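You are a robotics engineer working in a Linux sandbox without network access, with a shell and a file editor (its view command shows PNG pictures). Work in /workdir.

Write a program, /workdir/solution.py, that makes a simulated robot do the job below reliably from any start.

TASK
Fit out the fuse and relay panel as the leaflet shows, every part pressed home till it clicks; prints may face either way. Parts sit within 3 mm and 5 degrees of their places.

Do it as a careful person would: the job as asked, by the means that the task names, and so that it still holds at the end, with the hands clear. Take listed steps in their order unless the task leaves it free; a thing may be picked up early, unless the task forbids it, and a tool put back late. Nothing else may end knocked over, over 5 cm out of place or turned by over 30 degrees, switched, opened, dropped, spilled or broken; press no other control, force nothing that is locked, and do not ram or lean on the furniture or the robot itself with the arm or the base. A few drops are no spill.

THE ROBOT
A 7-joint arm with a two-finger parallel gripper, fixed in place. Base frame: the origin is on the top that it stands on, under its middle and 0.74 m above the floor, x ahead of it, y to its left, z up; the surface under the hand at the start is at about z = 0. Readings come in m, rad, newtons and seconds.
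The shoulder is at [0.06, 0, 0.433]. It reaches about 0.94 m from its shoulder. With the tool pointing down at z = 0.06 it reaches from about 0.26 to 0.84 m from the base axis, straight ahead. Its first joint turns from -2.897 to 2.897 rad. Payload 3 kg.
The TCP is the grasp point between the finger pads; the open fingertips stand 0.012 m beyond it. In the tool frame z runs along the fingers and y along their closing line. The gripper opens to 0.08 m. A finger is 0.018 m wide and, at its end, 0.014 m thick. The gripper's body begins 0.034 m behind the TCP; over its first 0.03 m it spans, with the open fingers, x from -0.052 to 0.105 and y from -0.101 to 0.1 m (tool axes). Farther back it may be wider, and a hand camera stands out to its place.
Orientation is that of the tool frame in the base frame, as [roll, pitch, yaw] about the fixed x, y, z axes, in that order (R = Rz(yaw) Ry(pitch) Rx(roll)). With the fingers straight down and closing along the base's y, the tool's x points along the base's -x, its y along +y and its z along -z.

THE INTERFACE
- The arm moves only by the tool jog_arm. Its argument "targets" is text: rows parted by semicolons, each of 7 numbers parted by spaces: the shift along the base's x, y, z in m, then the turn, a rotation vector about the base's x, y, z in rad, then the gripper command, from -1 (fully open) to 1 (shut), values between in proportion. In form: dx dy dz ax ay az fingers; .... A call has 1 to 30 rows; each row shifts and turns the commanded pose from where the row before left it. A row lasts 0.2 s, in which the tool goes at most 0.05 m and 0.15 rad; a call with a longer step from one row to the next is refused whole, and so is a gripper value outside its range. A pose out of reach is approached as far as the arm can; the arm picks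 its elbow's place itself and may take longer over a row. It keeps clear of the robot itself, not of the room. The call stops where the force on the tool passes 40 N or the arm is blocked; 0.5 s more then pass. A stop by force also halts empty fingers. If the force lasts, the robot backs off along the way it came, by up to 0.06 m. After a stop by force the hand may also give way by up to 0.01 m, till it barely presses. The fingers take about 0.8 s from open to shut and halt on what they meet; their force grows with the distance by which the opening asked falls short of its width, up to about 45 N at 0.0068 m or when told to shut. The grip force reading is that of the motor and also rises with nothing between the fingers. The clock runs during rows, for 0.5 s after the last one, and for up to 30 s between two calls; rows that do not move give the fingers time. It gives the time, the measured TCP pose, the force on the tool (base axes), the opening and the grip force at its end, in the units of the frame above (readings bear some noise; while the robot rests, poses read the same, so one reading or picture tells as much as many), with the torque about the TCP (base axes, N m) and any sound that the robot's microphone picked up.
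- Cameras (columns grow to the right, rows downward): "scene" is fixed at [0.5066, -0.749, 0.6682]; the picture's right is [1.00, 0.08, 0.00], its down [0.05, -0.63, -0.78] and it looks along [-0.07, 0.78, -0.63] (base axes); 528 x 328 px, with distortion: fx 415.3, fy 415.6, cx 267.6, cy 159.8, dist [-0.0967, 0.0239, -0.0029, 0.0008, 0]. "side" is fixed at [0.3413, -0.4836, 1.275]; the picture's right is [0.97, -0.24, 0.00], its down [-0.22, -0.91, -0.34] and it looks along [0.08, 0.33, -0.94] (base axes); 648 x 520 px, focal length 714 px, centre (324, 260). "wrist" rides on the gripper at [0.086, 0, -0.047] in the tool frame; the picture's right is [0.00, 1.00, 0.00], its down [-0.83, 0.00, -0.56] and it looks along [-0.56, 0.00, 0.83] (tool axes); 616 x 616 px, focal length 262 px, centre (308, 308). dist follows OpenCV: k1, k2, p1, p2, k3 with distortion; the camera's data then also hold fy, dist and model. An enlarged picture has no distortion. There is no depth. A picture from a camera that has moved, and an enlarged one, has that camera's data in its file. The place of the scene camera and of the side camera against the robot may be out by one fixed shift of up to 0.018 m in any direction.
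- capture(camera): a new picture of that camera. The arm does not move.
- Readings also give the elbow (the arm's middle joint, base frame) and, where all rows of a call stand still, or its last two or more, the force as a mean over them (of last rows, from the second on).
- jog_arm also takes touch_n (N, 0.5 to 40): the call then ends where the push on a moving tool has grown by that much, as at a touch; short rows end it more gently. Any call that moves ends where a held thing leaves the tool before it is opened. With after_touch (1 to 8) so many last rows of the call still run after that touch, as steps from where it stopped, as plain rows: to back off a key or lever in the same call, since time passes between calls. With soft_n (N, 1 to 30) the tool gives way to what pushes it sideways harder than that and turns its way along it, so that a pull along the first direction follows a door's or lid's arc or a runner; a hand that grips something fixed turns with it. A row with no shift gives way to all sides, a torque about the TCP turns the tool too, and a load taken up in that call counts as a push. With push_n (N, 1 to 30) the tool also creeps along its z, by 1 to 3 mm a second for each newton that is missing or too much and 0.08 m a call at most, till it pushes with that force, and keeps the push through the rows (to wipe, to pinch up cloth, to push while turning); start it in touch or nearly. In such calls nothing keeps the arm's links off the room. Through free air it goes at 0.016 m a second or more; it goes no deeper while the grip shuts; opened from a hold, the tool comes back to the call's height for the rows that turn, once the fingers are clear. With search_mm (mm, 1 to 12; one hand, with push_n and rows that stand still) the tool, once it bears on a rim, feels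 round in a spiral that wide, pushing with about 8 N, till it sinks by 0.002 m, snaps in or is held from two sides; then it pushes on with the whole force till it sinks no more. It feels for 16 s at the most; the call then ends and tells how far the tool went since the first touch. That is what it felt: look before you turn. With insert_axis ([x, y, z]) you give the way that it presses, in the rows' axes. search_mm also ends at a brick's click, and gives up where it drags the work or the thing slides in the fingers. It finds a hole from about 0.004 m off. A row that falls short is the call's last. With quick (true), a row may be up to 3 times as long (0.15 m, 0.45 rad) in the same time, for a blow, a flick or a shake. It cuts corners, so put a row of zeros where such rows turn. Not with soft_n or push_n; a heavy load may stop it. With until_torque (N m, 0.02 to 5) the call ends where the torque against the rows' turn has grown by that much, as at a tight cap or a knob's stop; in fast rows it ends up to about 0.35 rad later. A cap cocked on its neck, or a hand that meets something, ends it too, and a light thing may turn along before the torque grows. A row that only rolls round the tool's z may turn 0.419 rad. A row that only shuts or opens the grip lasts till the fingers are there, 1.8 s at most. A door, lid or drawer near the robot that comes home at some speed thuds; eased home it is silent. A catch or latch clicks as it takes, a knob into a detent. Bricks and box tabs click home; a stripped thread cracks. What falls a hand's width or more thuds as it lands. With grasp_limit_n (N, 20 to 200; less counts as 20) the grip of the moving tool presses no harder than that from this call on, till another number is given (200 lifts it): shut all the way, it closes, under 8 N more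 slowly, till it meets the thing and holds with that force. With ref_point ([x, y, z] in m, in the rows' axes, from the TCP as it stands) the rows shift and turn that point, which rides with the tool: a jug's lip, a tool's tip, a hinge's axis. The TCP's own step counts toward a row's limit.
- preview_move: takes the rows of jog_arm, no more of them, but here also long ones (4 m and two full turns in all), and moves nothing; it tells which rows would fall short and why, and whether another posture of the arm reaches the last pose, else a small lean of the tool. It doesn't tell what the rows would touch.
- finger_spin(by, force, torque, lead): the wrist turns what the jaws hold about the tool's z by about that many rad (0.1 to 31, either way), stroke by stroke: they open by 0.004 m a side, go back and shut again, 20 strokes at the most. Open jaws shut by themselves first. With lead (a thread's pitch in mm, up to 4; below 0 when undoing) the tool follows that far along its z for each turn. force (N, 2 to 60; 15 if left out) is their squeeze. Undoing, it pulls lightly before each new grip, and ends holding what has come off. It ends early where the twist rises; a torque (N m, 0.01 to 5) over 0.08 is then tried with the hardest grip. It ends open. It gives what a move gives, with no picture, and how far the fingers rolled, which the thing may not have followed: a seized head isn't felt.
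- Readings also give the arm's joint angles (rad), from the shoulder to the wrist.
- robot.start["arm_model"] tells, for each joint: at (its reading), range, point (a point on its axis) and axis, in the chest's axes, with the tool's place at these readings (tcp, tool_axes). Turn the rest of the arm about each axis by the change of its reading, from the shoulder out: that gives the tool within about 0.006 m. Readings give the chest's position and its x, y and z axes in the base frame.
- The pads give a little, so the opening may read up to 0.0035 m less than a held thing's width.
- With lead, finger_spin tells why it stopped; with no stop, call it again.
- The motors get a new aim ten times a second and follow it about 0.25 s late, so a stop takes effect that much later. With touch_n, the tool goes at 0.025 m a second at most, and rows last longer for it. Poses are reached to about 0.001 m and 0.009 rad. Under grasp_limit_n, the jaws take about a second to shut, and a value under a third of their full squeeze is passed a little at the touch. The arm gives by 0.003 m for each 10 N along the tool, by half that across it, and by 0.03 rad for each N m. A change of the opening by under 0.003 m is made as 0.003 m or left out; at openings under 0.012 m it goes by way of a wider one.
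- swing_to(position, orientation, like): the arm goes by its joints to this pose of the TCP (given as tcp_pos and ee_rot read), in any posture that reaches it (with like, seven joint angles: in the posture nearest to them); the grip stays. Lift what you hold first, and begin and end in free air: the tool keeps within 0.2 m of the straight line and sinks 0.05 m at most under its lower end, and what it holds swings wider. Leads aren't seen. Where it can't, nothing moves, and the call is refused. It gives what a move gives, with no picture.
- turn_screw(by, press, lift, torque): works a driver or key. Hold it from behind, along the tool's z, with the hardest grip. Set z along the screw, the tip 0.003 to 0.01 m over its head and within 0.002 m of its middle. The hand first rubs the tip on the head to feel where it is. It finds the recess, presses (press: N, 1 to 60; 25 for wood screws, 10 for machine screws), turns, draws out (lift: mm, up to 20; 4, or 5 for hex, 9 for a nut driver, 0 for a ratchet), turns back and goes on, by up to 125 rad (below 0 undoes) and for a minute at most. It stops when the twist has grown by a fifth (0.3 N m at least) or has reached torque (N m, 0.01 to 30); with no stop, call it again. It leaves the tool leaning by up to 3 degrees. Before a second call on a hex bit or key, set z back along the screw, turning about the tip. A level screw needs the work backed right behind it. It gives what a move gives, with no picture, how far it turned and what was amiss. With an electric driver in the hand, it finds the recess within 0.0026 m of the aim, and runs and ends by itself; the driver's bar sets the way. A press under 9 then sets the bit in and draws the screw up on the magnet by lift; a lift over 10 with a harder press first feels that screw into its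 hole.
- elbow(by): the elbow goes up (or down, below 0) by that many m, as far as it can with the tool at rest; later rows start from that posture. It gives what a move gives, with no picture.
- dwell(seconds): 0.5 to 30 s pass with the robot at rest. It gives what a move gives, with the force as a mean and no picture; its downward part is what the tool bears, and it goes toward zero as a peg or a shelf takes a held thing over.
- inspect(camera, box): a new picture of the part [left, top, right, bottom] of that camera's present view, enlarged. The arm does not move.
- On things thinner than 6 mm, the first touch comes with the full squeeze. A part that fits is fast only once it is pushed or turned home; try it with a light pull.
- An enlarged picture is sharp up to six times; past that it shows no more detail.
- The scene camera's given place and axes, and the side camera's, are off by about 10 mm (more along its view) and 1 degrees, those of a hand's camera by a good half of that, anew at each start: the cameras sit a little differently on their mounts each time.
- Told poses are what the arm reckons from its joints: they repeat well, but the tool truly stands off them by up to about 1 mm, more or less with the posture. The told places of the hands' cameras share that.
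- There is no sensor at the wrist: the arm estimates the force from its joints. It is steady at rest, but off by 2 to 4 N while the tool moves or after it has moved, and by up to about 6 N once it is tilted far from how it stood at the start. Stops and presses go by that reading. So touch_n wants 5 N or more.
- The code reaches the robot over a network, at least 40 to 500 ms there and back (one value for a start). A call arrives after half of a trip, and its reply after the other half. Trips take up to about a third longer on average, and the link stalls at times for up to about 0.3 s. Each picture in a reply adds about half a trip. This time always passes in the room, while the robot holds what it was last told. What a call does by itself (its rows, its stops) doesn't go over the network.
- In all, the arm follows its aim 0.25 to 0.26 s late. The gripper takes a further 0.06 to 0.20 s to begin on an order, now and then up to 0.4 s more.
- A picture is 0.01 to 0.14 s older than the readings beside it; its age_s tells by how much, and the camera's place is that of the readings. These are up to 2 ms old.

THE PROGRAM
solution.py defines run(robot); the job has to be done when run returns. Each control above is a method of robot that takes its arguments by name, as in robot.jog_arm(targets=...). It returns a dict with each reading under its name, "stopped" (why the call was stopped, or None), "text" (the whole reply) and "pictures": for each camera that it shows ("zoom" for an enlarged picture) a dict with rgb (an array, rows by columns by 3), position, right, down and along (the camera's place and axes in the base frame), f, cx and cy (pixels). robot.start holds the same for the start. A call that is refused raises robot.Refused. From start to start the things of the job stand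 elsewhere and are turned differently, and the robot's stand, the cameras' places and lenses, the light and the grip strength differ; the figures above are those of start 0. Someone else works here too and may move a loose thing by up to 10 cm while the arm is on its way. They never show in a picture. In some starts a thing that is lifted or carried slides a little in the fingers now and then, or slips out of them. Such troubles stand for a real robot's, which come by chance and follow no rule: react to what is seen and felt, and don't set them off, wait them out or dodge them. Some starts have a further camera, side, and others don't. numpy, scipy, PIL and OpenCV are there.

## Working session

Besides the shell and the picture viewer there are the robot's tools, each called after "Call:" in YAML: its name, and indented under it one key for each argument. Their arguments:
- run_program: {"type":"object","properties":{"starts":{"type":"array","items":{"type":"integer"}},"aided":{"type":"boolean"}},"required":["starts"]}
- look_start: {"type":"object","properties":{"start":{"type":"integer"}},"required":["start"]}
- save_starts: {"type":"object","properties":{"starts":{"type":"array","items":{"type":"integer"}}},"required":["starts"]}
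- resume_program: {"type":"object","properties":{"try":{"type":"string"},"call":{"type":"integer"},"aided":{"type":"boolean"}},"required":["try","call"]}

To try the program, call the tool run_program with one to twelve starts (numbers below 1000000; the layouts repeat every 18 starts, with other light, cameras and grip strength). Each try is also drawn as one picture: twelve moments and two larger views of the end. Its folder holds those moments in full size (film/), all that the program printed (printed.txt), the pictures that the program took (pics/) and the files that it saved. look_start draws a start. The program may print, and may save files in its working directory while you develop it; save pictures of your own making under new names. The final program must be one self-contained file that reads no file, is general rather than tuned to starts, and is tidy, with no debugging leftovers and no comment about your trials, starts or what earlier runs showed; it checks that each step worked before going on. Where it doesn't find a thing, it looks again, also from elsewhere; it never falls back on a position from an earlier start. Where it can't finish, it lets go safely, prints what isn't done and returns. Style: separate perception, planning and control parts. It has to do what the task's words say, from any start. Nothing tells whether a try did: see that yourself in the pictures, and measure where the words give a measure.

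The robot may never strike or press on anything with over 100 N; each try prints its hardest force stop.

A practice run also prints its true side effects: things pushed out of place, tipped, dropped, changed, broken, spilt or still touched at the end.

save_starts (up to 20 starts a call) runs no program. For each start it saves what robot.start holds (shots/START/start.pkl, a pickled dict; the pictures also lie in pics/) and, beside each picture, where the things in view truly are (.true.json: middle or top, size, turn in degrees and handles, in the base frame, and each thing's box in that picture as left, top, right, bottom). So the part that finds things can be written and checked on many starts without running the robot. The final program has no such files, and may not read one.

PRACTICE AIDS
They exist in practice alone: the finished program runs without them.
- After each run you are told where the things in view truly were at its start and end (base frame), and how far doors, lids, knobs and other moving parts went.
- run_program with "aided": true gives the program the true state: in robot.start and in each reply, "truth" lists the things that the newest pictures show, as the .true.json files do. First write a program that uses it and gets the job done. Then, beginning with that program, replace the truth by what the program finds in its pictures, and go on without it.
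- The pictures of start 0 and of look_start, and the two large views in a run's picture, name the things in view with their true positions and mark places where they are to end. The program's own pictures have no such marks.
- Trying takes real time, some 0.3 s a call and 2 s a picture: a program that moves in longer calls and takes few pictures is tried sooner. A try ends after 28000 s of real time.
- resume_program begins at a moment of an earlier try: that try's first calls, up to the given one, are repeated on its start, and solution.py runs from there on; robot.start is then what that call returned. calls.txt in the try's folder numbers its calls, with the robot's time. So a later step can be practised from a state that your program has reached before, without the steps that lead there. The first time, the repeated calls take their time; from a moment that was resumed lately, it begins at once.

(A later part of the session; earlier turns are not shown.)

```bash
cd /workdir/dev; wc -l src/*.py; cat src/00_head.py src/10_geometry.py src/15_shape.py src/20_kit.py
```

```text
    15 src/00_head.py
   148 src/10_geometry.py
    75 src/15_shape.py
   104 src/20_kit.py
   159 src/30_view.py
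   119 src/32_scene.py
   256 src/34_fit.py
   141 src/36_survey.py
    51 src/40_bench.py
   143 src/50_arm.py
    42 src/55_views.py
   330 src/60_holds.py
   109 src/70_driver.py
   210 src/75_looking.py
   248 src/80_handling.py
    26 src/90_job.py
  2176 total
"""Fits out the fuse and relay panel."""
import contextlib
import copy
import itertools

import cv2
import numpy as np
from numpy.linalg import inv, norm
from scipy import ndimage
from scipy.optimize import least_squares
from scipy.spatial import ConvexHull
from scipy.spatial.transform import Rotation

MM = 0.001
DEG = np.pi / 180
# ======================================================================================
# Geometry
# ======================================================================================

X, Y, Z = np.eye(3)
CORNERS = np.array(list(itertools.product((-1, 1), repeat=3)), float)


def unit(v):
    v = np.asarray(v, float)
    return v / np.linalg.norm(v, axis=-1, keepdims=True)


def pose(place=(0, 0, 0), axes=np.eye(3)):
    """A 4 x 4 pose, or a stack of them."""
    place, axes = np.asarray(place, float), np.asarray(axes, float)
    result = np.zeros(np.broadcast_shapes(place.shape[:-1], axes.shape[:-2]) + (4, 4))
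    result[..., :3, :3], result[..., :3, 3], result[..., 3, 3] = axes, place, 1
    return result


def turn(vector):
    """The pose that turns by a rotation vector, or a stack of them."""
    vector = np.asarray(vector, float)
    axes = Rotation.from_rotvec(vector.reshape(-1, 3)).as_matrix()
    return pose(axes=axes.reshape(vector.shape[:-1] + (3, 3)))


def flat_pose(x, y, yaw, z=0.0):
    return pose((x, y, z)) @ turn(Z * yaw)


def raised(frame, height):
    return pose(Z * height) @ frame


def nudged(frame, step):
    """The frame after a shift step[:3] and a turn step[3:], both in its own axes."""
    step = np.asarray(step, float)
    return frame @ pose(step[..., :3]) @ turn(step[..., 3:])


def apply(frame, points):
    return points @ np.swapaxes(frame[..., :3, :3], -1, -2) + frame[..., None, :3, 3]


def difference(goal, frame):
    """The shift and the rotation vector, in base axes, that take frame to goal."""
    spin = goal[..., :3, :3] @ np.swapaxes(frame[..., :3, :3], -1, -2)
    return goal[..., :3, 3] - frame[..., :3, 3], Rotation.from_matrix(spin).as_rotvec()


def swing_between(start, end):
    """The rotation vector of the shortest turn from one direction to another."""
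    across = np.cross(unit(start), unit(end))
    return across / max(norm(across), 1e-9) * np.arctan2(norm(across), unit(start) @ unit(end))


def heading(vector):
    return np.arctan2(vector[..., 1], vector[..., 0])


def wrapped(angle):
    return (angle + np.pi) % (2 * np.pi) - np.pi


class Boxes:
    """A set of oriented boxes."""

    def __init__(self, frames=(), halves=()):
        self.frames = np.array(frames, float).reshape(-1, 4, 4)
        self.halves = np.array(halves, float).reshape(-1, 3)

    @classmethod
    def spanning(cls, *spans):
        """Boxes along the axes, each given as x0, x1, y0, y1, z0, z1 in millimetres."""
        spans = np.array(spans, float).reshape(-1, 3, 2) * MM
        return cls(pose(spans.mean(2)), np.abs(spans[..., 1] - spans[..., 0]) / 2)

    def __add__(self, other):
        return Boxes(np.concatenate([self.frames, other.frames]),
                     np.concatenate([self.halves, other.halves]))

    def __getitem__(self, which):
        return Boxes(self.frames[which], self.halves[which])

    def __len__(self):
        return len(self.halves)

    def at(self, frame):
        return Boxes(frame @ self.frames, self.halves)

    def grown(self, margin):
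        return Boxes(self.frames, self.halves + margin)

    def corners(self):
        return apply(self.frames, CORNERS * self.halves[:, None])

    def distances(self, points):
        """From each of the points (..., 3) to each box."""
        local = np.einsum('...i,mij->...mj', points, self.frames[:, :3, :3], optimize=True)
        local -= np.einsum('mi,mij->mj', self.frames[:, :3, 3], self.frames[:, :3, :3])
        return np.linalg.norm(np.maximum(np.abs(local) - self.halves, 0), axis=-1)

    def near(self, place, reach):
        return self[self.distances(place) < reach]

    def crossings(self, points, rays):
        """How far along each ray its line enters and leaves each box; it enters later if it misses."""
        axes = self.frames[:, :3, :3].transpose(1, 0, 2).reshape(3, -1)
        local = (points @ axes).reshape(len(points), len(self), 3) - np.einsum(
            'mi,mij->mj', self.frames[:, :3, 3], self.frames[:, :3, :3])
        slope = 1 / ((rays @ axes).reshape(len(rays), len(self), 3) + 1e-12)
        middle, spread = -local * slope, self.halves * np.abs(slope)
        return (middle - spread).max(axis=2), (middle + spread).min(axis=2)

    def block(self, points, rays):
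        """Which of the rays from the points meet a box."""
        enter, leave = self.crossings(points, rays)
        return np.any((enter < leave) & (leave > 0), axis=1)

    def clearance(self, body, frames, horizon=0.03):
        """The least gap between these boxes and the boxes of body, at each of its frames."""
        if len(frames) > 300:
            return np.concatenate([self.clearance(body, some, horizon) for some in np.array_split(frames, 2)])
        moved = frames[:, None] @ body.frames
        result = np.full(len(frames), horizon)
        radius = np.linalg.norm(body.halves, axis=1)
        n, k, m = np.nonzero(self.distances(moved[..., :3, 3]) - radius[:, None] < horizon)
        np.minimum.at(result, n, box_gaps(moved[n, k], body.halves[k], self.frames[m], self.halves[m]))
        return result


def box_gaps(frame_a, half_a, frame_b, half_b):
    """The widest gap along a separating axis for pairs of boxes; below zero where they overlap."""
    back = np.swapaxes(frame_a[:, :3, :3], 1, 2)
    spin = back @ frame_b[:, :3, :3]
    shift = np.einsum('nij,nj->ni', back, frame_b[:, :3, 3] - frame_a[:, :3, 3])
    size = np.abs(spin)
    faces_a = np.abs(shift) - half_a - np.einsum('nij,nj->ni', size, half_b)
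    faces_b = np.abs(np.einsum('ni,nij->nj', shift, spin)) - half_b - np.einsum('ni,nij->nj', half_a, size)
    one, two = [1, 2, 0], [2, 0, 1]
    edges = (np.abs(shift[:, two, None] * spin[:, one] - shift[:, one, None] * spin[:, two])
             - half_a[:, one, None] * size[:, two] - half_a[:, two, None] * size[:, one]
             - half_b[:, None, one] * size[:, :, two] - half_b[:, None, two] * size[:, :, one])
    sine = np.sqrt(np.maximum(1 - spin ** 2, 1e-12))
    edges = np.where(sine > 0.02, edges / sine, -1).reshape(-1, 9)
    return np.concatenate([faces_a, faces_b, edges], axis=1).max(axis=1)
class Shape:
    """A thing made of convex pieces, each given by its corners, and points along their edges."""

    def __init__(self, body, pins=(), spacing=2 * MM):
        pieces = [*body, *pins]
        hulls = [ConvexHull(corners) for corners in pieces]
        self.planes = [np.unique(hull.equations.round(7), axis=0) for hull in hulls]
        self.solid = Boxes.spanning(*[np.transpose([hull.min_bound, hull.max_bound]) / MM for hull in hulls])
        self.body, self.corners = self.solid[:len(body)], np.concatenate(pieces)
        low, high = np.concatenate(body).min(axis=0), np.concatenate(body).max(axis=0)
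        self.size, self.middle = high - low, (low + high) / 2
        rows = [(*row, n >= len(body)) for n, hull in enumerate(hulls) for row in edge_points(hull, spacing)]
        points, _, ones, twos, _ = map(np.array, zip(*rows))
        probes = points + unit(ones + twos) * 0.15 * MM
        free = np.all([np.any(probes @ planes[:, :3].T + planes[:, 3] > 0, axis=1) for planes in self.planes], axis=0)
        self.points, self.alongs, self.ones, self.twos, self.on_pin = (np.array(item)[free] for item in zip(*rows))
        self.sharp = (np.sum(self.ones * self.twos, axis=1) < 0.9) & ~self.on_pin

    def bearing(self, axis):
        """The middle and the half sides of the patch that a finger bears on, as it closes along an axis."""
        heights = self.corners @ np.abs(axis)
        patch = self.corners[heights < heights.min() + 0.6 * MM]
        return (patch.max(axis=0) + patch.min(axis=0)) / 2, np.maximum(np.ptp(patch, axis=0) / 2, 1.2 * MM)

    def edges(self, eye):
        """The edges seen from an eye: places, directions along and across, which are outlines, which pins."""
        rays = unit(eye - self.points)
        one, two = np.sum(self.ones * rays, axis=1) > 0, np.sum(self.twos * rays, axis=1) > 0
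        seen = np.flatnonzero(((one != two) | (one & self.sharp)) & (np.abs(np.sum(self.alongs * rays, axis=1)) < 0.93))
        rays, places, alongs = rays[seen], self.points[seen], self.alongs[seen]
        outward, across = unit(self.ones + self.twos)[seen], unit(np.cross(alongs, rays))
        across *= np.sign(np.sum(across * outward, axis=1))[:, None]
        rim = (one != two)[seen]
        probes = places + (across * rim[:, None] + outward) * 0.1 * MM
        bare = np.ones(len(seen), bool)
        for planes in self.planes:
            slope = rays @ planes[:, :3].T + 1e-12
            reach = -(probes @ planes[:, :3].T + planes[:, 3]) / slope
            enter, leave = np.where(slope < 0, reach, -1).max(axis=1), np.where(slope > 0, reach, 1).min(axis=1)
            rim &= enter > leave
            bare &= (enter > leave) | (leave < 0)
        return places[bare], alongs[bare], across[bare], rim[bare], self.on_pin[seen][bare]


def edge_points(hull, spacing):
    """Points on a hull's edges, each with the edge's direction and the normals of its two faces."""
    normals = hull.equations[:, :3]
    for face, corner in np.ndindex(len(normals), 3):
        other = hull.neighbors[face, corner]
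        if face < other and normals[face] @ normals[other] < 0.999:
            a, b = hull.points[np.delete(hull.simplices[face], corner)]
            count = int(norm(b - a) / spacing + 0.3)
            for n in range(count):
                yield a + (b - a) * (n + 0.5) / count, unit(b - a), normals[face], normals[other]


def cuboid(width, depth, low, high, x=0.0, y=0.0):
    """Corners, from sizes in millimetres."""
    return (CORNERS * [width, depth, high - low] / 2 + [x, y, (low + high) / 2]) * MM


def bevelled(width, depth, low, high, bevel):
    return np.concatenate([cuboid(width, depth - 2 * bevel, low + bevel, high - bevel),
                           cuboid(width - 2 * bevel, depth, low + bevel, high - bevel),
                           cuboid(width - 2 * bevel, depth - 2 * bevel, low, high)])


def blade(width, length, x, y):
    return np.concatenate([cuboid(width, 0.7, 2 - length, 0, x, y), cuboid(width - 1.7, 0.7, -length, 0, x, y)])


def turned(*rings):
    """Corners of a round piece, from the radius and the height of each ring in millimetres."""
    angles = np.arange(24) * np.pi / 12
    return np.array([(r * np.cos(a), r * np.sin(a), z) for r, z in rings for a in angles]) * MM
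# ======================================================================================
# The kit. The panel's frame lies on the table under its middle; x runs along the fuse
# row toward the test port and y toward the relay row.
# ======================================================================================

DECK = 35 * MM

# The white words on the panel: where their ink is centred, and its spread along x and y.
LABELS = np.array([
    (-72.45, 11.56, 5.34, 1.16), (-33.93, 11.46, 4.31, 1.04), (5.98, 8.34, 5.76, 1.11),
    (58.80, 10.49, 8.08, 1.17), (51.65, -33.05, 5.50, 1.23), (78.74, -33.81, 3.96, 1.22),
    (-73.12, -46.43, 2.54, 1.98), (-54.18, -45.81, 2.00, 2.09), (-35.21, -46.12, 2.53, 2.07),
    (-16.29, -46.25, 2.66, 2.05), (2.89, -46.25, 2.86, 2.03), (21.67, -46.18, 2.96, 2.00)]) * MM

PANEL = Boxes.spanning(
    (-111.5, 111.5, -62, 62, 0, 8), (-93.7, 93.7, -51.8, 51.8, 0, 35), (-82.5, 31.5, -36, -10, 0, 37.3),
    (-87, -57, 15, 41, 0, 45.5), (-49, -19, 15, 41, 0, 45.5), (-10, 22, 12, 44, 0, 45.5),
    (33, 85, 14, 42, 0, 45.5), (40, 64, -29.5, -10.5, 0, 45.5),
    (94, 110, -42, 58, 0, 22), (56, 100, 50, 67, 0, 28),
    *[(x - 5, x + 5, y - 5, y + 5, 0, 13) for x in (-104, 104) for y in (-54, 54)])

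# The leaflet's frame lies under the middle of its foot.
PAGE = Shape([apply(turn(-X * 29 * DEG), cuboid(421, 2, 3, 304, y=1))], (), 12 * MM)
LEAFLET = Boxes.spanning((-213, 213, -2, 170, 0, 306)).at(turn(-X * 29 * DEG))

BOARDS = [Shape([cuboid(170, 140, 0, 8)] + [cuboid(*size, 7.5, height, *place) for size, place in holders], (), 6 * MM)
          for height, holders in (
              (17, [((11.5, 23.3), (x, y)) for x in (-55, 0, 55) for y in (-1, -45)]),
              (19, [((47.6, 23.6), (-40, 36)), ((27.6, 27.6), (50, 36)), ((15.5, 15.5), (8, 0)),
                    ((25.6, 21.6), (-55, -42)), ((19.6, 14.6), (0, -42)), ((25.6, 21.6), (55, -42))]))]


class Kind:
    """A part of the kit. Its frame lies where its pins leave it, with z toward its head.

    It meets its socket at the height entry over its home, and is let go at the height proud.
    """

    def __init__(self, name, shape, hue, home, entry, proud, faintest):
        self.name, self.shape, self.hue, self.faintest = name, shape, np.array(hue), faintest
        self.entry, self.proud = entry * MM, proud * MM
        self.home = flat_pose(home[0] * MM, home[1] * MM, home[3] * DEG, home[2] * MM)


def block(width, depth, height, blades, bevel=1.0):
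    """A relay or the like, with blades at these places across its depth."""
    return Shape([bevelled(width, depth, 0, height, bevel)], [blade(6.3, 9, 0, y) for y in blades], 2.5 * MM)


FUSE = Shape([bevelled(19.1, 5, 9.7, 12.5, 0.5), bevelled(18.4, 4.2, 0, 10.2, 0.5)],
             [blade(5.3, 6.5, x, 0) for x in (-4.65, 4.65)], 1.6 * MM)
RELAY = block(24, 20, 28, (-4.8, 4.8))
BUNG = Shape([turned((8.5, 0), (8.5, 11.1), (7, 13.3)), turned((4.5, 0), (4.5, -6.5), (3.3, -8))], (), 1.5 * MM)
COVER = Shape([cuboid(121, 33, 0, 20)], (), 4 * MM)

# In the order of the leaflet's steps, the fuses of each step from the middle of the row outward,
# which leaves the leaning hand room. A hue is log(red / green) and log(blue / green), less the table's.
KIT = [
    Kind('20 A fuse', FUSE, (0.2, -2.0), (-35, -23, 36.2, 90), 7.6, 4, 0.28),
    Kind('10 A fuse', FUSE, (1.41, -0.01), (-54, -23, 36.2, 90), 7.6, 4, 0.28),
    Kind('5 A fuse', FUSE, (0.08, -0.16), (-73, -23, 36.2, 90), 7.6, 4, 0.28),
    Kind('15 A fuse', FUSE, (-0.68, 0.84), (-16, -23, 36.2, 90), 7.6, 4, 0.28),
    Kind('7.5 A fuse', FUSE, (0.38, -0.35), (3, -23, 36.2, 90), 7.6, 4, 0.28),
    Kind('30 A fuse', FUSE, (-1.01, -0.49), (22, -23, 36.2, 90), 7.6, 4, 0.28),
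    Kind('fuse cover', COVER, (-0.08, 0.11), (-25.5, -23, 35, 0), 14, 1, 0.07),
    Kind('starter relay', RELAY, (0.77, -0.97), (-72, 28, 35, 0), 10.5, 5, 0.2),
    Kind('lamp relay', RELAY, (-0.06, 0.14), (-34, 28, 35, 0), 10.5, 5, 0.13),
    Kind('flasher unit', block(26, 26, 34, (-5.8, 5.8), 1.5), (-0.02, 0.08), (6, 28, 35, 0), 10.5, 5, 0.13),
    Kind('ignition unit', block(46, 22, 42, (-4.6, 0, 4.6)), (-0.6, 0.81), (59, 28, 35, 0), 10.5, 5, 0.22),
    Kind('diode block', block(18, 13, 26, (-2.85, 2.85)), (-0.95, -0.47), (52, -20, 35, 0), 10.5, 5, 0.22),
    Kind('test port bung', BUNG, (1.2, 0.02), (79, -20, 35, 0), 8, 4, 0.25)]
GREY = np.array([-0.06, 0.14])


def middle(shape, frame):
    return frame[..., :3, :3] @ shape.middle + frame[..., :3, 3]


def moved(shape, frame, move):
    """A shape's pose after a move about its middle, in its own axes."""
    return nudged(frame @ pose(shape.middle), move) @ pose(-shape.middle)


def squared(shape, frame):
    """The same pose, with a round part rolled so that its x is level."""
    return frame @ turn(Z * (heading(frame[2, :2]) - np.pi / 2)) if shape is BUNG else frame


def underside(shape, frame):
    return apply(frame, shape.corners)[:, 2].min()


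def lowered(shape, frame, floor):
    return pose(Z * (floor - underside(shape, frame))) @ frame


def laid(shape, frame, floor):
    """The pose nearest to a given one at which a shape rests on a level floor."""
    frame = squared(shape, frame)
    up = frame[2, :3]
    face = np.sign(up) * (np.arange(3) == np.abs(up).argmax())
    if shape is FUSE and face[1]:
        face = face + 0.042 * Z
    return lowered(shape, moved(shape, frame, [0, 0, 0, *swing_between(face, up)]), floor)
```

```bash
cd /workdir/dev; cat src/30_view.py src/32_scene.py src/34_fit.py
```

```text
# ======================================================================================
# Perception: pictures
# ======================================================================================

TO_TONE = np.array([[1 / 3, 1, 0], [1 / 3, -1, -1], [1 / 3, 0, 1]], np.float32)


class Mount:
    """Where the wrist camera sits on the tool: as told, and by how much that is out."""

    def __init__(self):
        self.samples = []
        self.error = np.eye(4)

    def note(self, tool, camera):
        self.samples.append(inv(tool) @ camera)

    def told(self):
        samples = np.array(self.samples)
        return pose(samples[:, :3, 3].mean(0), Rotation.from_matrix(samples[:, :3, :3]).mean().as_matrix())

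    def true(self):
        return self.told() @ self.error


class View:
    """A picture with its camera."""

    def __init__(self, picture, mount=None):
        self.rgb = np.asarray(picture['rgb'])
        axes = np.transpose([picture['right'], picture['down'], picture['along']])
        self.told = pose(picture['position'], Rotation.from_matrix(axes).as_matrix())
        self.focal = np.array([picture['f'], picture.get('fy', picture['f'])])
        self.centre = np.array([picture['cx'], picture['cy']]) - 0.5
        self.lens = picture.get('dist')
        self.mount = mount
        self.blurred = {}
        self.hidden = np.zeros(self.rgb.shape[:2], bool)

    @property
    def frame(self):
        return self.told if self.mount is None else self.told @ self.mount.error

    @property
    def eye(self):
        return self.frame[:3, 3]

    def project(self, points):
        """Columns and rows of points (..., 3); far outside the picture for those behind it."""
        frame = self.frame
        local = (points - frame[:3, 3]) @ frame[:3, :3]
        flat = local[..., :2] / np.maximum(local[..., 2:], 1e-3)
        if self.lens is not None:
            k1, k2, p1, p2, k3 = self.lens
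            x, y = np.moveaxis(np.clip(flat, -1, 1), -1, 0)
            r = x * x + y * y
            gain = 1 + r * (k1 + r * (k2 + r * k3))
            flat = np.stack([x * gain + 2 * p1 * x * y + p2 * (r + 2 * x * x),
                             y * gain + 2 * p2 * x * y + p1 * (r + 2 * y * y)], axis=-1)
        return np.where(local[..., 2:] > 1e-3, flat * self.focal + self.centre, -1e4)

    def rays(self, pixels):
        flat = (np.asarray(pixels, float) - self.centre) / self.focal
        return np.concatenate([flat, np.ones_like(flat[..., :1])], axis=-1) @ self.frame[:3, :3].T

    def pixel_size(self, place):
        return (place - self.eye) @ self.frame[:3, 2] / self.focal[0]

    def tones(self, pixels, softness):
        """Log brightness and hue at pixels, after a blur of about so many of them; nan where unseen."""
        octave = int(np.clip(np.round(2 * np.log2(max(softness, 0.7))), -1, 6))
        if octave not in self.blurred:
            self.blurred[octave] = np.dstack([cv2.GaussianBlur(self.rgb, (0, 0), 2 ** (octave / 2)),
                                              np.where(self.hidden, 0, 255).astype(np.uint8)])
        values = read(self.blurred[octave], pixels)
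        tones = np.log(values[..., :3] + np.float32(3)) @ TO_TONE
        tones[values[..., 3] < 255] = np.nan
        return tones

    def hide(self, boxes):
        """From now on leave out what these boxes cover, and no more."""
        rows, columns = np.indices(np.array(self.hidden.shape) // 6) * 6 + 3
        rays = self.rays(np.column_stack([columns.ravel(), rows.ravel()]))
        covered = ndimage.binary_dilation(boxes.block(self.eye + 0 * rays, rays).reshape(rows.shape))
        self.hidden = cv2.resize(covered.astype(np.uint8), self.hidden.shape[::-1]) > 0
        self.blurred = {}

    def window(self, grid):
        """The rows and columns of a grid that the picture takes in, or None."""
        pixels = self.project(grid.points[::4, ::4])
        inside = np.all((pixels > 0) & (pixels < self.hidden.shape[::-1]), axis=2)
        if not inside.any():
            return None
        spans = (np.flatnonzero(inside.any(axis=axis)) * 4 for axis in (1, 0))
        return tuple(slice(max(span[0] - 4, 0), span[-1] + 5) for span in spans)

    def shows(self, points, blockers):
        """Which of the points (n, 3) lie in the picture with none of the blockers before them."""
        pixels = self.project(points)
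        inside = np.all((pixels > 2) & (pixels < np.array(self.rgb.shape[1::-1]) - 3), axis=1)
        inside[inside] = ~self.hidden[tuple(pixels[inside, ::-1].astype(int).T)]
        return inside & ~blockers.block(points, self.eye - points)

    def sample(self, image, points, outside=np.nan):
        """The values of an image of this view at the places where the points show."""
        return read(np.asarray(image, np.float32), self.project(points), outside)


def read(image, pixels, outside=0):
    """The values of an image at columns and rows (..., 2)."""
    flat = pixels.reshape(-1, 2).astype(np.float32)
    sheet = np.pad(flat, ((0, -len(flat) % 512), (0, 0))).reshape(-1, 512, 2)
    values = cv2.remap(image, sheet, None, cv2.INTER_LINEAR,
                       borderMode=cv2.BORDER_CONSTANT, borderValue=(outside,) * 4)
    return values.reshape((-1,) + image.shape[2:])[:len(flat)].reshape(pixels.shape[:-1] + image.shape[2:])


class Grid:
    """A raster of points in the x-y plane of a frame."""

    def __init__(self, frame, half_x, half_y, step):
        self.frame, self.step = frame, step
        self.middle = np.round(np.array([half_x, half_y]) / step).astype(int)
        rows, columns = np.indices(2 * self.middle[::-1] + 1)
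        self.points = self.place(np.stack([columns, rows], axis=-1))

    def place(self, cells):
        local = (np.asarray(cells) - self.middle) * self.step
        return local @ self.frame[:3, :2].T + self.frame[:3, 3]

    def cell(self, points):
        return (points - self.frame[:3, 3]) @ self.frame[:3, :2] / self.step + self.middle


def blur(image, sigma):
    return cv2.GaussianBlur(np.asarray(image, np.float32), (0, 0), sigma)


def best_match(grid, evidence, pattern, reach, yaws):
    """The level pose at which a pattern fits layers of evidence on a grid best, and the score.

    pattern(x, y) gives a weight for each layer at places in the thing's own frame.
    """
    local = Grid(np.eye(4), reach, reach, grid.step).points
    best = (-np.inf, None)
    for yaw in yaws:
        x, y, _ = np.moveaxis(local @ turn(Z * yaw)[:3, :3], -1, 0)
        score = sum(cv2.filter2D(np.asarray(layer, np.float32), -1, np.asarray(weights, np.float32),
                                 borderType=cv2.BORDER_CONSTANT)
                    for layer, weights in zip(evidence, pattern(x, y)))
        _, top, _, cell = cv2.minMaxLoc(score)
        if top > best[0]:
            best = (top, pose(grid.place(cell), grid.frame[:3, :3]) @ turn(Z * yaw))
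    return best[1], best[0]


def region(mask):
    """Weights that take the mean over a mask."""
    return mask / max(mask.sum(), 1)
# ======================================================================================
# Perception: the panel and the other large things
# ======================================================================================

def spot_panel(views):
    """The rough pose of the panel: a dark block on a light table, with the leaflet behind it."""
    grid = Grid(pose((0.4, 0, 0.025)), 0.6, 0.9, 0.006)
    levels = []
    for view in views:
        level = view.sample(np.log(view.rgb.mean(axis=2) + 4), grid.points)
        levels.append(level - np.nanmedian(level))
    darkness = np.mean([np.nan_to_num(np.clip(-level, 0, 1.1), nan=0.4) for level in levels], axis=0)

    def pattern(x, y):
        inside = (np.abs(x) < 0.092) & (np.abs(y) < 0.05)
        beside = (np.abs(x) < 0.1) & (np.abs(np.abs(y) - 0.09) < 0.015)
        ends = (np.abs(np.abs(x) - 0.125) < 0.012) & (np.abs(y) < 0.06)
        return [region(inside) - 0.6 * region(beside) - 0.4 * region(ends)]

    frame, _ = best_match(grid, [darkness], pattern, 0.16, np.arange(0, 180, 5) * DEG)
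    frame[2, 3] = 0
    return frame


def label_places():
    return np.column_stack([LABELS[:, :2], np.full(len(LABELS), DECK)])


def label_halves():
    return 1.75 * LABELS[:, 2:] + 0.6 * MM


def ink(view, grid):
    """Small bright marks on a dark ground, seen on a grid."""
    grey = view.sample(view.rgb.mean(axis=2), grid.points, outside=0)
    size = int(8 * MM / grid.step) | 1
    ground = cv2.morphologyEx(grey, cv2.MORPH_OPEN, np.ones((size, size), np.uint8))
    return grey - ground, ground


def align_labels(view, panel, reach, yaws):
    """The pose near a rough one at which the labels show in a view, and how well they do."""
    grid = Grid(panel @ pose(Z * DECK), 0.1 + reach, 0.06 + reach, 0.8 * MM)
    marks, ground = ink(view, grid)
    evidence = np.clip(marks / (ground + 10), 0, 1.5) * (ground < 0.7 * np.median(view.rgb.mean(axis=2)) + 30)

    def pattern(x, y):
        offsets = np.abs(np.stack([x, y], axis=-1)[:, :, None] - LABELS[:, :2]) - label_halves()
        beyond = offsets.max(axis=3).min(axis=2)
        return [region(beyond < 0) - region((beyond > 0.8 * MM) & (beyond < 3 * MM))]

    frame, score = best_match(grid, [evidence], pattern, 0.105, yaws)
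    return frame @ pose(-Z * DECK), score


def find_labels(view, panel, blockers):
    """The pixels of the labels in a view, given the panel within a few mm; nan where unseen."""
    pixels = np.full((len(LABELS), 2), np.nan)
    for n, (place, half) in enumerate(zip(label_places(), label_halves())):
        frame = panel @ pose(place)
        outline = apply(frame, CORNERS[::2] * [*half, 0])
        rays = outline[:, None] + unit(view.eye - outline)[:, None] * np.arange(2, 90, 2)[:, None] * MM
        seen = view.project(outline)
        if seen.min() < 3 or seen.max() > len(view.rgb) - 4 or blockers.distances(rays).min() == 0:
            continue
        grid = Grid(frame, half[0] + 8 * MM, half[1] + 8 * MM, 0.2 * MM)
        marks, _ = ink(view, grid)
        local = apply(inv(frame), grid.points)[..., :2]
        filled = cv2.blur(marks, tuple((2 * half / grid.step).astype(int) | 1))
        middle = local.reshape(-1, 2)[np.argmax(filled * (np.abs(local).max(axis=2) < 4 * MM))]
        for _ in range(3):
            window = np.all(np.abs(local - middle) < half + 0.9 * MM, axis=2)
            weights = np.clip(marks[window] / (np.percentile(marks[window], 97) + 1) - 0.3, 1e-6, 0.5)
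            middle = np.average(local[window], axis=0, weights=weights)
        spread = np.sqrt(np.average((local[window] - middle) ** 2, axis=0, weights=weights))
        if np.all(np.abs(spread - LABELS[n, 2:]) < 0.08 * LABELS[n, 2:] + 0.1 * MM):
            pixels[n] = view.project(apply(frame, np.array([[*middle, 0]])))[0]
    return pixels


def label_errors(view, pixels, panel, shake):
    """How far the labels seen lie from those of the panel, in mm at their distance.

    The camera is taken to stand off its place by shake (mm and mrad), which counts as an error too.
    """
    local = apply(inv(nudged(view.frame, shake * MM)) @ panel, label_places())
    errors = (local[:, :2] / local[:, 2:] - (pixels - view.centre) / view.focal) * local[:, 2:] / MM
    return np.concatenate([errors[~np.isnan(pixels[:, 0])].ravel(), shake * [0.25, 0.25, 0.25, 0.1, 0.1, 0.1]])


def sight_panel(view, panel, blockers):
    """The panel's pose as the arm reckons places in the posture of a view; None if too few labels show."""
    pixels = find_labels(view, panel, blockers)
    if np.sum(~np.isnan(pixels[:, 0])) < 3:
        return None
    shake = least_squares(lambda values: label_errors(view, pixels, panel, values), np.zeros(6), loss='cauchy', f_scale=0.3).x
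    return view.frame @ inv(nudged(view.frame, shake * MM)) @ panel


def calibrate(views, panel, mount):
    """Finds the camera's error on its mount along with the panel's pose; gives that and the misfit."""
    def state(values):
        mount.error = nudged(np.eye(4), values[:6] * MM)
        return nudged(panel, np.array([*values[6:9], 0, 0, values[9]]) * MM)

    def errors(values):
        frame = state(values)
        shakes = values[10:].reshape(-1, 6)
        seen = [label_errors(view, pixels, frame, shake) for view, pixels, shake in zip(views, found, shakes)]
        return np.concatenate(seen + [values[:6] * 0.006, values[8:9] * 0.1])

    values = np.zeros(10 + 6 * len(views))
    rough = [align_labels(view, panel, 0.035, np.arange(-3, 4, 1.5) * DEG)[0] for view in views]
    for loss, scale in (('soft_l1', 1.0), ('cauchy', 0.15)):
        found = [find_labels(view, frame, PANEL.at(frame)) for view, frame in zip(views, rough)]
        values = least_squares(errors, values, loss=loss, f_scale=scale, ftol=1e-5).x
        rough = [state(values)] * len(views)
    seen = sum(np.sum(~np.isnan(pixels[:, 0])) >= 6 for pixels in found)
    return rough[0], np.percentile(np.abs(errors(values)), 85) * MM if seen >= 4 else np.inf
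# ======================================================================================
# Perception: fitting a part to pictures
# ======================================================================================

TONE_WEIGHTS = np.array([1.0, 1.0, 0.7], np.float32)


class Likeness:
    """Tells how well tones go with a hue, which glare may wash out toward grey."""

    def __init__(self, hue, table):
        self.hue, self.table = np.array(hue, float), table
        self.vivid = norm(self.hue - GREY) > 0.4

    def __call__(self, tones):
        u, v = tones[..., 1] - self.table[1], tones[..., 2] - self.table[2]
        du, dv = self.hue - GREY
        along = ((u - GREY[0]) * du + (v - GREY[1]) * dv) / (du * du + dv * dv + 1e-6)
        along = np.clip(along, np.clip(0.4 / (np.hypot(du, dv) + 1e-6), 0.35, 0.8), 1.4)
        miss = (u - GREY[0] - along * du) ** 2 + (v - GREY[1] - along * dv) ** 2
        near = np.exp(-miss / (2 * (0.045 + 0.13 * along * np.hypot(du, dv)) ** 2))
        return near * (1 - 0.85 * np.exp(-(u * u + v * v) / (2 * 0.055 ** 2)))

    def rules_out(self, shape, frame, views):
        """Whether the place of a pale part is as dark as the panel, whose sockets resemble such parts."""
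        points = apply(frame, shape.middle + CORNERS * shape.size / 4)
        levels = np.array([view.tones(view.project(points), 2)[:, 0] for view in views if not self.vivid])
        return np.sum(levels < self.table[0] - 1) > np.sum(levels > self.table[0] - 1)


class Strangeness:
    """Tells how far tones are from having the table's hue."""

    vivid = False

    def __init__(self, table):
        self.table = table

    def __call__(self, tones):
        return np.clip(norm(tones[..., 1:] - self.table[1:], axis=-1) / 0.04 - 0.9, 0, 1)


def level_tones(views, grid):
    """For each view that takes in some of a grid: that window of the grid and the tones there."""
    for view in views:
        window = view.window(grid)
        if window is not None:
            points = grid.points[window]
            yield window, view.tones(view.project(points), 0.6 * grid.step / view.pixel_size(points.mean(axis=(0, 1))))


def level_evidence(views, grid, likeness):
    """What the views agree on at a grid's level: the lie of edges (as a doubled angle) and the hue."""
    total = np.zeros(grid.points.shape[:2] + (4,), np.float32)
    for window, tones in level_tones(views, grid):
        dx, dy = (cv2.Sobel(tones, -1, *order, scale=1 / 8) * TONE_WEIGHTS for order in ((1, 0), (0, 1)))
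        xx, yy, xy = (np.einsum('ijk,ijk->ij', *pair) for pair in ((dx, dx), (dy, dy), (dx, dy)))
        strength = xx + yy + 0.025 ** 2
        layers = np.dstack([(xx - yy) / strength, 2 * xy / strength, likeness(tones), np.ones_like(xx)])
        total[window] += np.where(np.isfinite(strength + tones[..., 0])[..., None], layers, 0)
    return total[..., :3] / np.maximum(total[..., 3:], 1)


def face_template(sides, yaw, step, reach):
    """Weights for the layers of level_evidence that answer to a rectangle."""
    cells = np.arange(-reach, reach + 1, dtype=np.float32) * step
    x = cells * np.cos(yaw) + cells[:, None] * np.sin(yaw)
    y = cells[:, None] * np.cos(yaw) - cells * np.sin(yaw)
    x, y = np.abs(x) - sides[0] / 2, np.abs(y) - sides[1] / 2
    beyond = np.maximum(x, y)
    rim = region(np.maximum(1 - np.abs(beyond) / (1.3 * step), 0)) * np.sign(x - y)
    hue = region(beyond < 0) - 0.7 * region((beyond > 2 * step) & (beyond < 5 * step))
    return np.dstack([rim * np.cos(2 * yaw), rim * np.sin(2 * yaw), 0.7 * hue]).astype(np.float32)


def rests(shape):
    """The ways in which a shape may lie, as turns, with a quarter turn and its head up or down."""
    if shape is COVER:
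        return [np.eye(4)]
    lying = [turn(X * np.pi / 2), turn(Y * np.pi / 2)]
    return lying[:1 if shape in (BUNG, FUSE) else 2] + [turn(X * np.pi)]


def face_matches(sides, likeness, views, zone, halves, level, step, count):
    """The best level poses of a rectangle within a zone, with their scores; no two of them alike."""
    cells = int(norm(sides[:2]) / 2 / step) + 6
    yaws = np.linspace(0, np.pi, int(np.clip(max(sides[:2]) / step, 16, 60)), endpoint=False)
    grid = Grid(pose(Z * (level - zone[2, 3])) @ zone, *(np.array(halves) + cells * step), step)
    evidence = level_evidence(views, grid, likeness)
    scores = np.array([cv2.matchTemplate(evidence, face_template(sides, yaw, step, cells), cv2.TM_CCORR)
                       for yaw in yaws])
    found, apart = [], int(0.6 * max(sides[:2]) / step)
    for _ in range(count):
        n, row, column = np.unravel_index(scores.argmax(), scores.shape)
        frame = pose(grid.place((column + cells, row + cells)), zone[:3, :3]) @ turn(Z * yaws[n])
        found.append((scores[n, row, column], frame))
        scores[np.abs(wrapped(2 * (yaws - yaws[n]))) < 1.8,
               max(row - apart, 0):row + apart, max(column - apart, 0):column + apart] = -1
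    return found


def rough_poses(shape, likeness, views, zone, halves, floors, step, count):
    """Poses within a zone at which a top face of the shape shows, best first, with their scores."""
    found = []
    for rest, floor in itertools.product(rests(shape), floors):
        sides = np.abs(rest[:3, :3]) @ shape.size
        top = sides[2] * (0.5 if shape is BUNG and rest[2, 2] > -0.5 else 1)
        for score, frame in face_matches(sides, likeness, views, zone, halves, floor + top, step, count):
            found.append((score, frame @ pose(Z * (sides[2] / 2 - top)) @ rest @ pose(-shape.middle)))
    found.sort(key=lambda pair: -pair[0])
    distinct = []
    for score, frame in found:
        if not any(alike(shape, frame, other) for _, other in distinct):
            distinct.append((score, frame))
    return distinct


def alike(shape, one, other):
    """Whether the shape's body takes up about the same room at two poses."""
    return (norm(middle(shape, one) - middle(shape, other)) < 0.5 * shape.size.max()
            and np.abs(np.sum(one[:3, :3] * other[:3, :3], axis=0)).min() > 0.85)


class Profiles:
    """How strongly the pictures show an edge, at offsets across each edge of a shape at a pose."""

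    def __init__(self, shape, likeness, frame, views, blockers, reach):
        self.reach, self.step, self.pinned = reach, reach / 12, shape.on_pin.any()
        wide = np.arange(-15, 16) * self.step
        views = [view for view in views if view.shows(apply(frame, shape.points[::8]), Boxes()).any()]
        rows, strengths, marks = [np.zeros((0, 6 + 2 * len(views)))], [np.zeros((0, 25))], [np.zeros((0, 2), bool)]
        for n, view in enumerate(views):
            edges = shape.edges(apply(inv(frame), view.eye[None])[0])
            shown = view.shows(apply(frame, edges[0]), blockers)
            if not shown.any():
                continue
            places, alongs, across, rim, pin = (item[shown] for item in edges)
            pixels, right, ahead = view.project(apply(frame, places + np.array([0 * across, across, alongs]) * MM))
            pixels = (pixels[:, None, None] + (right - pixels)[:, None, None] * wide[:, None] / MM
                      + (ahead - pixels)[:, None, None] * np.array([-0.6, 0, 0.6])[:, None, None])
            tones = view.tones(pixels, 0.6 * self.step / view.pixel_size(frame[:3, 3])).mean(axis=1)
            hue = likeness(tones)
            change = norm((tones[:, 4:-2] - tones[:, 2:-4]) * TONE_WEIGHTS, axis=2)
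            inside, outside = hue[:, :-6], hue[:, 6:]
            fitting = np.where(pin[:, None], 1 - 0.8 * likeness.vivid * np.maximum(inside, outside),
                               np.where(rim[:, None], 0.15 + 0.85 * inside * (1 - 0.8 * likeness.vivid * outside),
                                        0.1 + 0.5 * np.minimum(inside, outside)))
            strengths.append(np.nan_to_num(change / (change + 0.1) * fitting))
            seen_as = np.zeros((len(places), len(views), 2))
            seen_as[:, n] = across @ frame[:3, :3].T @ view.frame[:3, :2]
            rows.append(np.column_stack([across, np.cross(places - shape.middle, across),
                                         seen_as.reshape(len(places), -1)]))
            marks.append(np.column_stack([rim, pin]))
        self.rows, self.strengths = np.concatenate(rows), np.concatenate(strengths)
        self.rim, self.pin = np.concatenate(marks).T

    def search(self, spreads):
        """The small move of the shape that puts most of its edges on strong ones, by sampling."""
        chance = np.random.default_rng(0)
        mean, root = np.zeros(6), np.diag(spreads)
        starts = np.arange(len(self.rows)) * 25
        for _ in range(6):
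            moves = mean + chance.normal(size=(150, 6)) @ root.T
            cells = np.clip(moves @ self.rows[:, :6].T / self.step + 12.5, 0, 24).astype(int)
            scores = self.strengths.ravel()[cells + starts].mean(axis=1) - 0.001 * np.sum((moves / spreads) ** 2, axis=1)
            best = moves[np.argsort(scores)[-20:]]
            mean, root = best.mean(axis=0), np.linalg.cholesky(np.cov(best.T) + 0.15 * root @ root.T)
        return mean

    def peaks(self, expected, spread):
        """The offset and the strength of the best edge near the expected offset of each point."""
        level, offsets = self.strengths, np.arange(-11, 12) * self.step
        crest = (level[:, 1:-1] >= level[:, :-2]) & (level[:, 1:-1] > level[:, 2:])
        nearness = np.exp(-((offsets - expected[:, None]) / spread) ** 2 / 2)
        index, each = np.argmax(level[:, 1:-1] * crest * nearness, axis=1), np.arange(len(level))
        before, top, after = (level[each, index + k] for k in range(3))
        between = np.clip(0.5 * (after - before) / np.maximum(2 * top - before - after, 1e-6), -0.5, 0.5)
        return offsets[index] + between * self.step, top * crest[each, index]

    def polish(self, give):
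        """The small move that puts the edges on their nearest peaks, and how well each then lies.

        Each camera may be a little off its place.
        """
        move = np.zeros(self.rows.shape[1])
        prior = np.diag(np.array([*give, *[0.3 * MM] * (len(move) - 6)]) ** -2.0)
        for spread in np.array([0.4, 0.3, 0.25, 0.2]) * self.reach:
            offsets, strengths = self.peaks(self.rows @ move, spread)
            support = strengths / (1 + ((offsets - self.rows @ move) / spread) ** 2) ** 2
            weights = support / (0.4 * self.reach) ** 2
            move = np.linalg.solve(self.rows.T @ (self.rows * weights[:, None]) + prior,
                                   self.rows.T @ (weights * offsets))
        return move[:6], support

    def score(self, support):
        """Sums up how well the edges lie.

        The outline counts only as far as it shows on all sides; pins that are out of sight count as middling.
        """
        def mean(among, unseen=0.0):
            return (np.sum(support * among) + 5 * unseen) / (among.sum() + 5)

        outline = self.rim & ~self.pin
        facing = np.concatenate([self.rows[:, :3], -self.rows[:, :3]], axis=1).argmax(axis=1)
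        sides = [outline & (facing == n) for n in range(6)]
        weakest = sorted(mean(side) for side in sides if side.sum() > 0.04 * outline.sum())[:2]
        return ((mean(outline) + sum(weakest) / 2) / 2 + 0.7 * mean(~self.rim & ~self.pin)
                + 0.5 * mean(self.pin, 0.5 * self.pinned * mean(outline)))


def fit_pose(shape, likeness, frame, views, blockers, reaches, give=(5 * MM,) * 3 + (0.3,) * 3):
    """The pose near a given one at which the shape's edges lie on those of the pictures, after its score.

    give tells how far the pose may be out along and about each of the shape's axes.
    """
    levers = np.array([1, 1, 1, *(norm(shape.size * (1 - np.eye(3)), axis=1) / 2)])
    for reach in reaches:
        profiles = Profiles(shape, likeness, frame, views, blockers, reach)
        if not len(profiles.rows):
            return 0, frame
        if reach > 1.5 * MM:
            move = profiles.search(np.minimum(0.35 * reach / levers, give))
            support = profiles.peaks(profiles.rows[:, :6] @ move, 0.15 * reach)
            support = support[1] / (1 + ((support[0] - profiles.rows[:, :6] @ move) / (0.15 * reach)) ** 2) ** 2
        else:
            move, support = profiles.polish(give)
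        frame = moved(shape, frame, move)
    return profiles.score(support), frame


def best(fits):
    return max(fits, key=lambda fit: fit[0])


def reversals(shape, frame):
    """The turns, in a shape's own axes, that leave it as it lies or put it end for end."""
    return [0 * Z] if shape is COVER else [0 * Z, np.pi * (X if abs(frame[2, 0]) > 0.7 else Y)]


def locate(shape, likeness, seeds, views, blockers, ground):
    """The best fit over the ground from rough poses, which may be end for end, on the wrong side or propped up."""
    def fit(frame, spin, reaches):
        score, frame = fit_pose(shape, likeness, moved(shape, frame, [0, 0, 0, *spin]), views, blockers, reaches)
        sunk = max(ground - underside(shape, frame) - 3 * MM, 0)
        return score / (1 + (sunk / (5 * MM)) ** 2), frame

    fits = [fit(frame, spin, (5 * MM, 2.5 * MM)) for frame in seeds for spin in reversals(shape, frame)]
    fits.sort(key=lambda pair: -pair[0])
    for _, frame in fits[:2]:
        for axis in np.eye(3)[np.argsort(np.abs(frame[2, :3]))[:2]]:
            lean = 0.35 * 0.03 / max(norm(shape.size * (1 - axis)), 0.03)
            fits += [fit(frame, axis * lean * side, (5 * MM, 5 * MM, 2.5 * MM)) for side in (-1, 1)]
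    _, frame = best(fits)
    square = shape is not BUNG and abs(shape.size[0] - shape.size[1]) < 4.5 * MM
    return best(fit(frame, spin, (4 * MM, 2 * MM, 1.2 * MM, 1.2 * MM))
                for spin in reversals(shape, frame) + [Z * np.pi / 2] * int(square))
```

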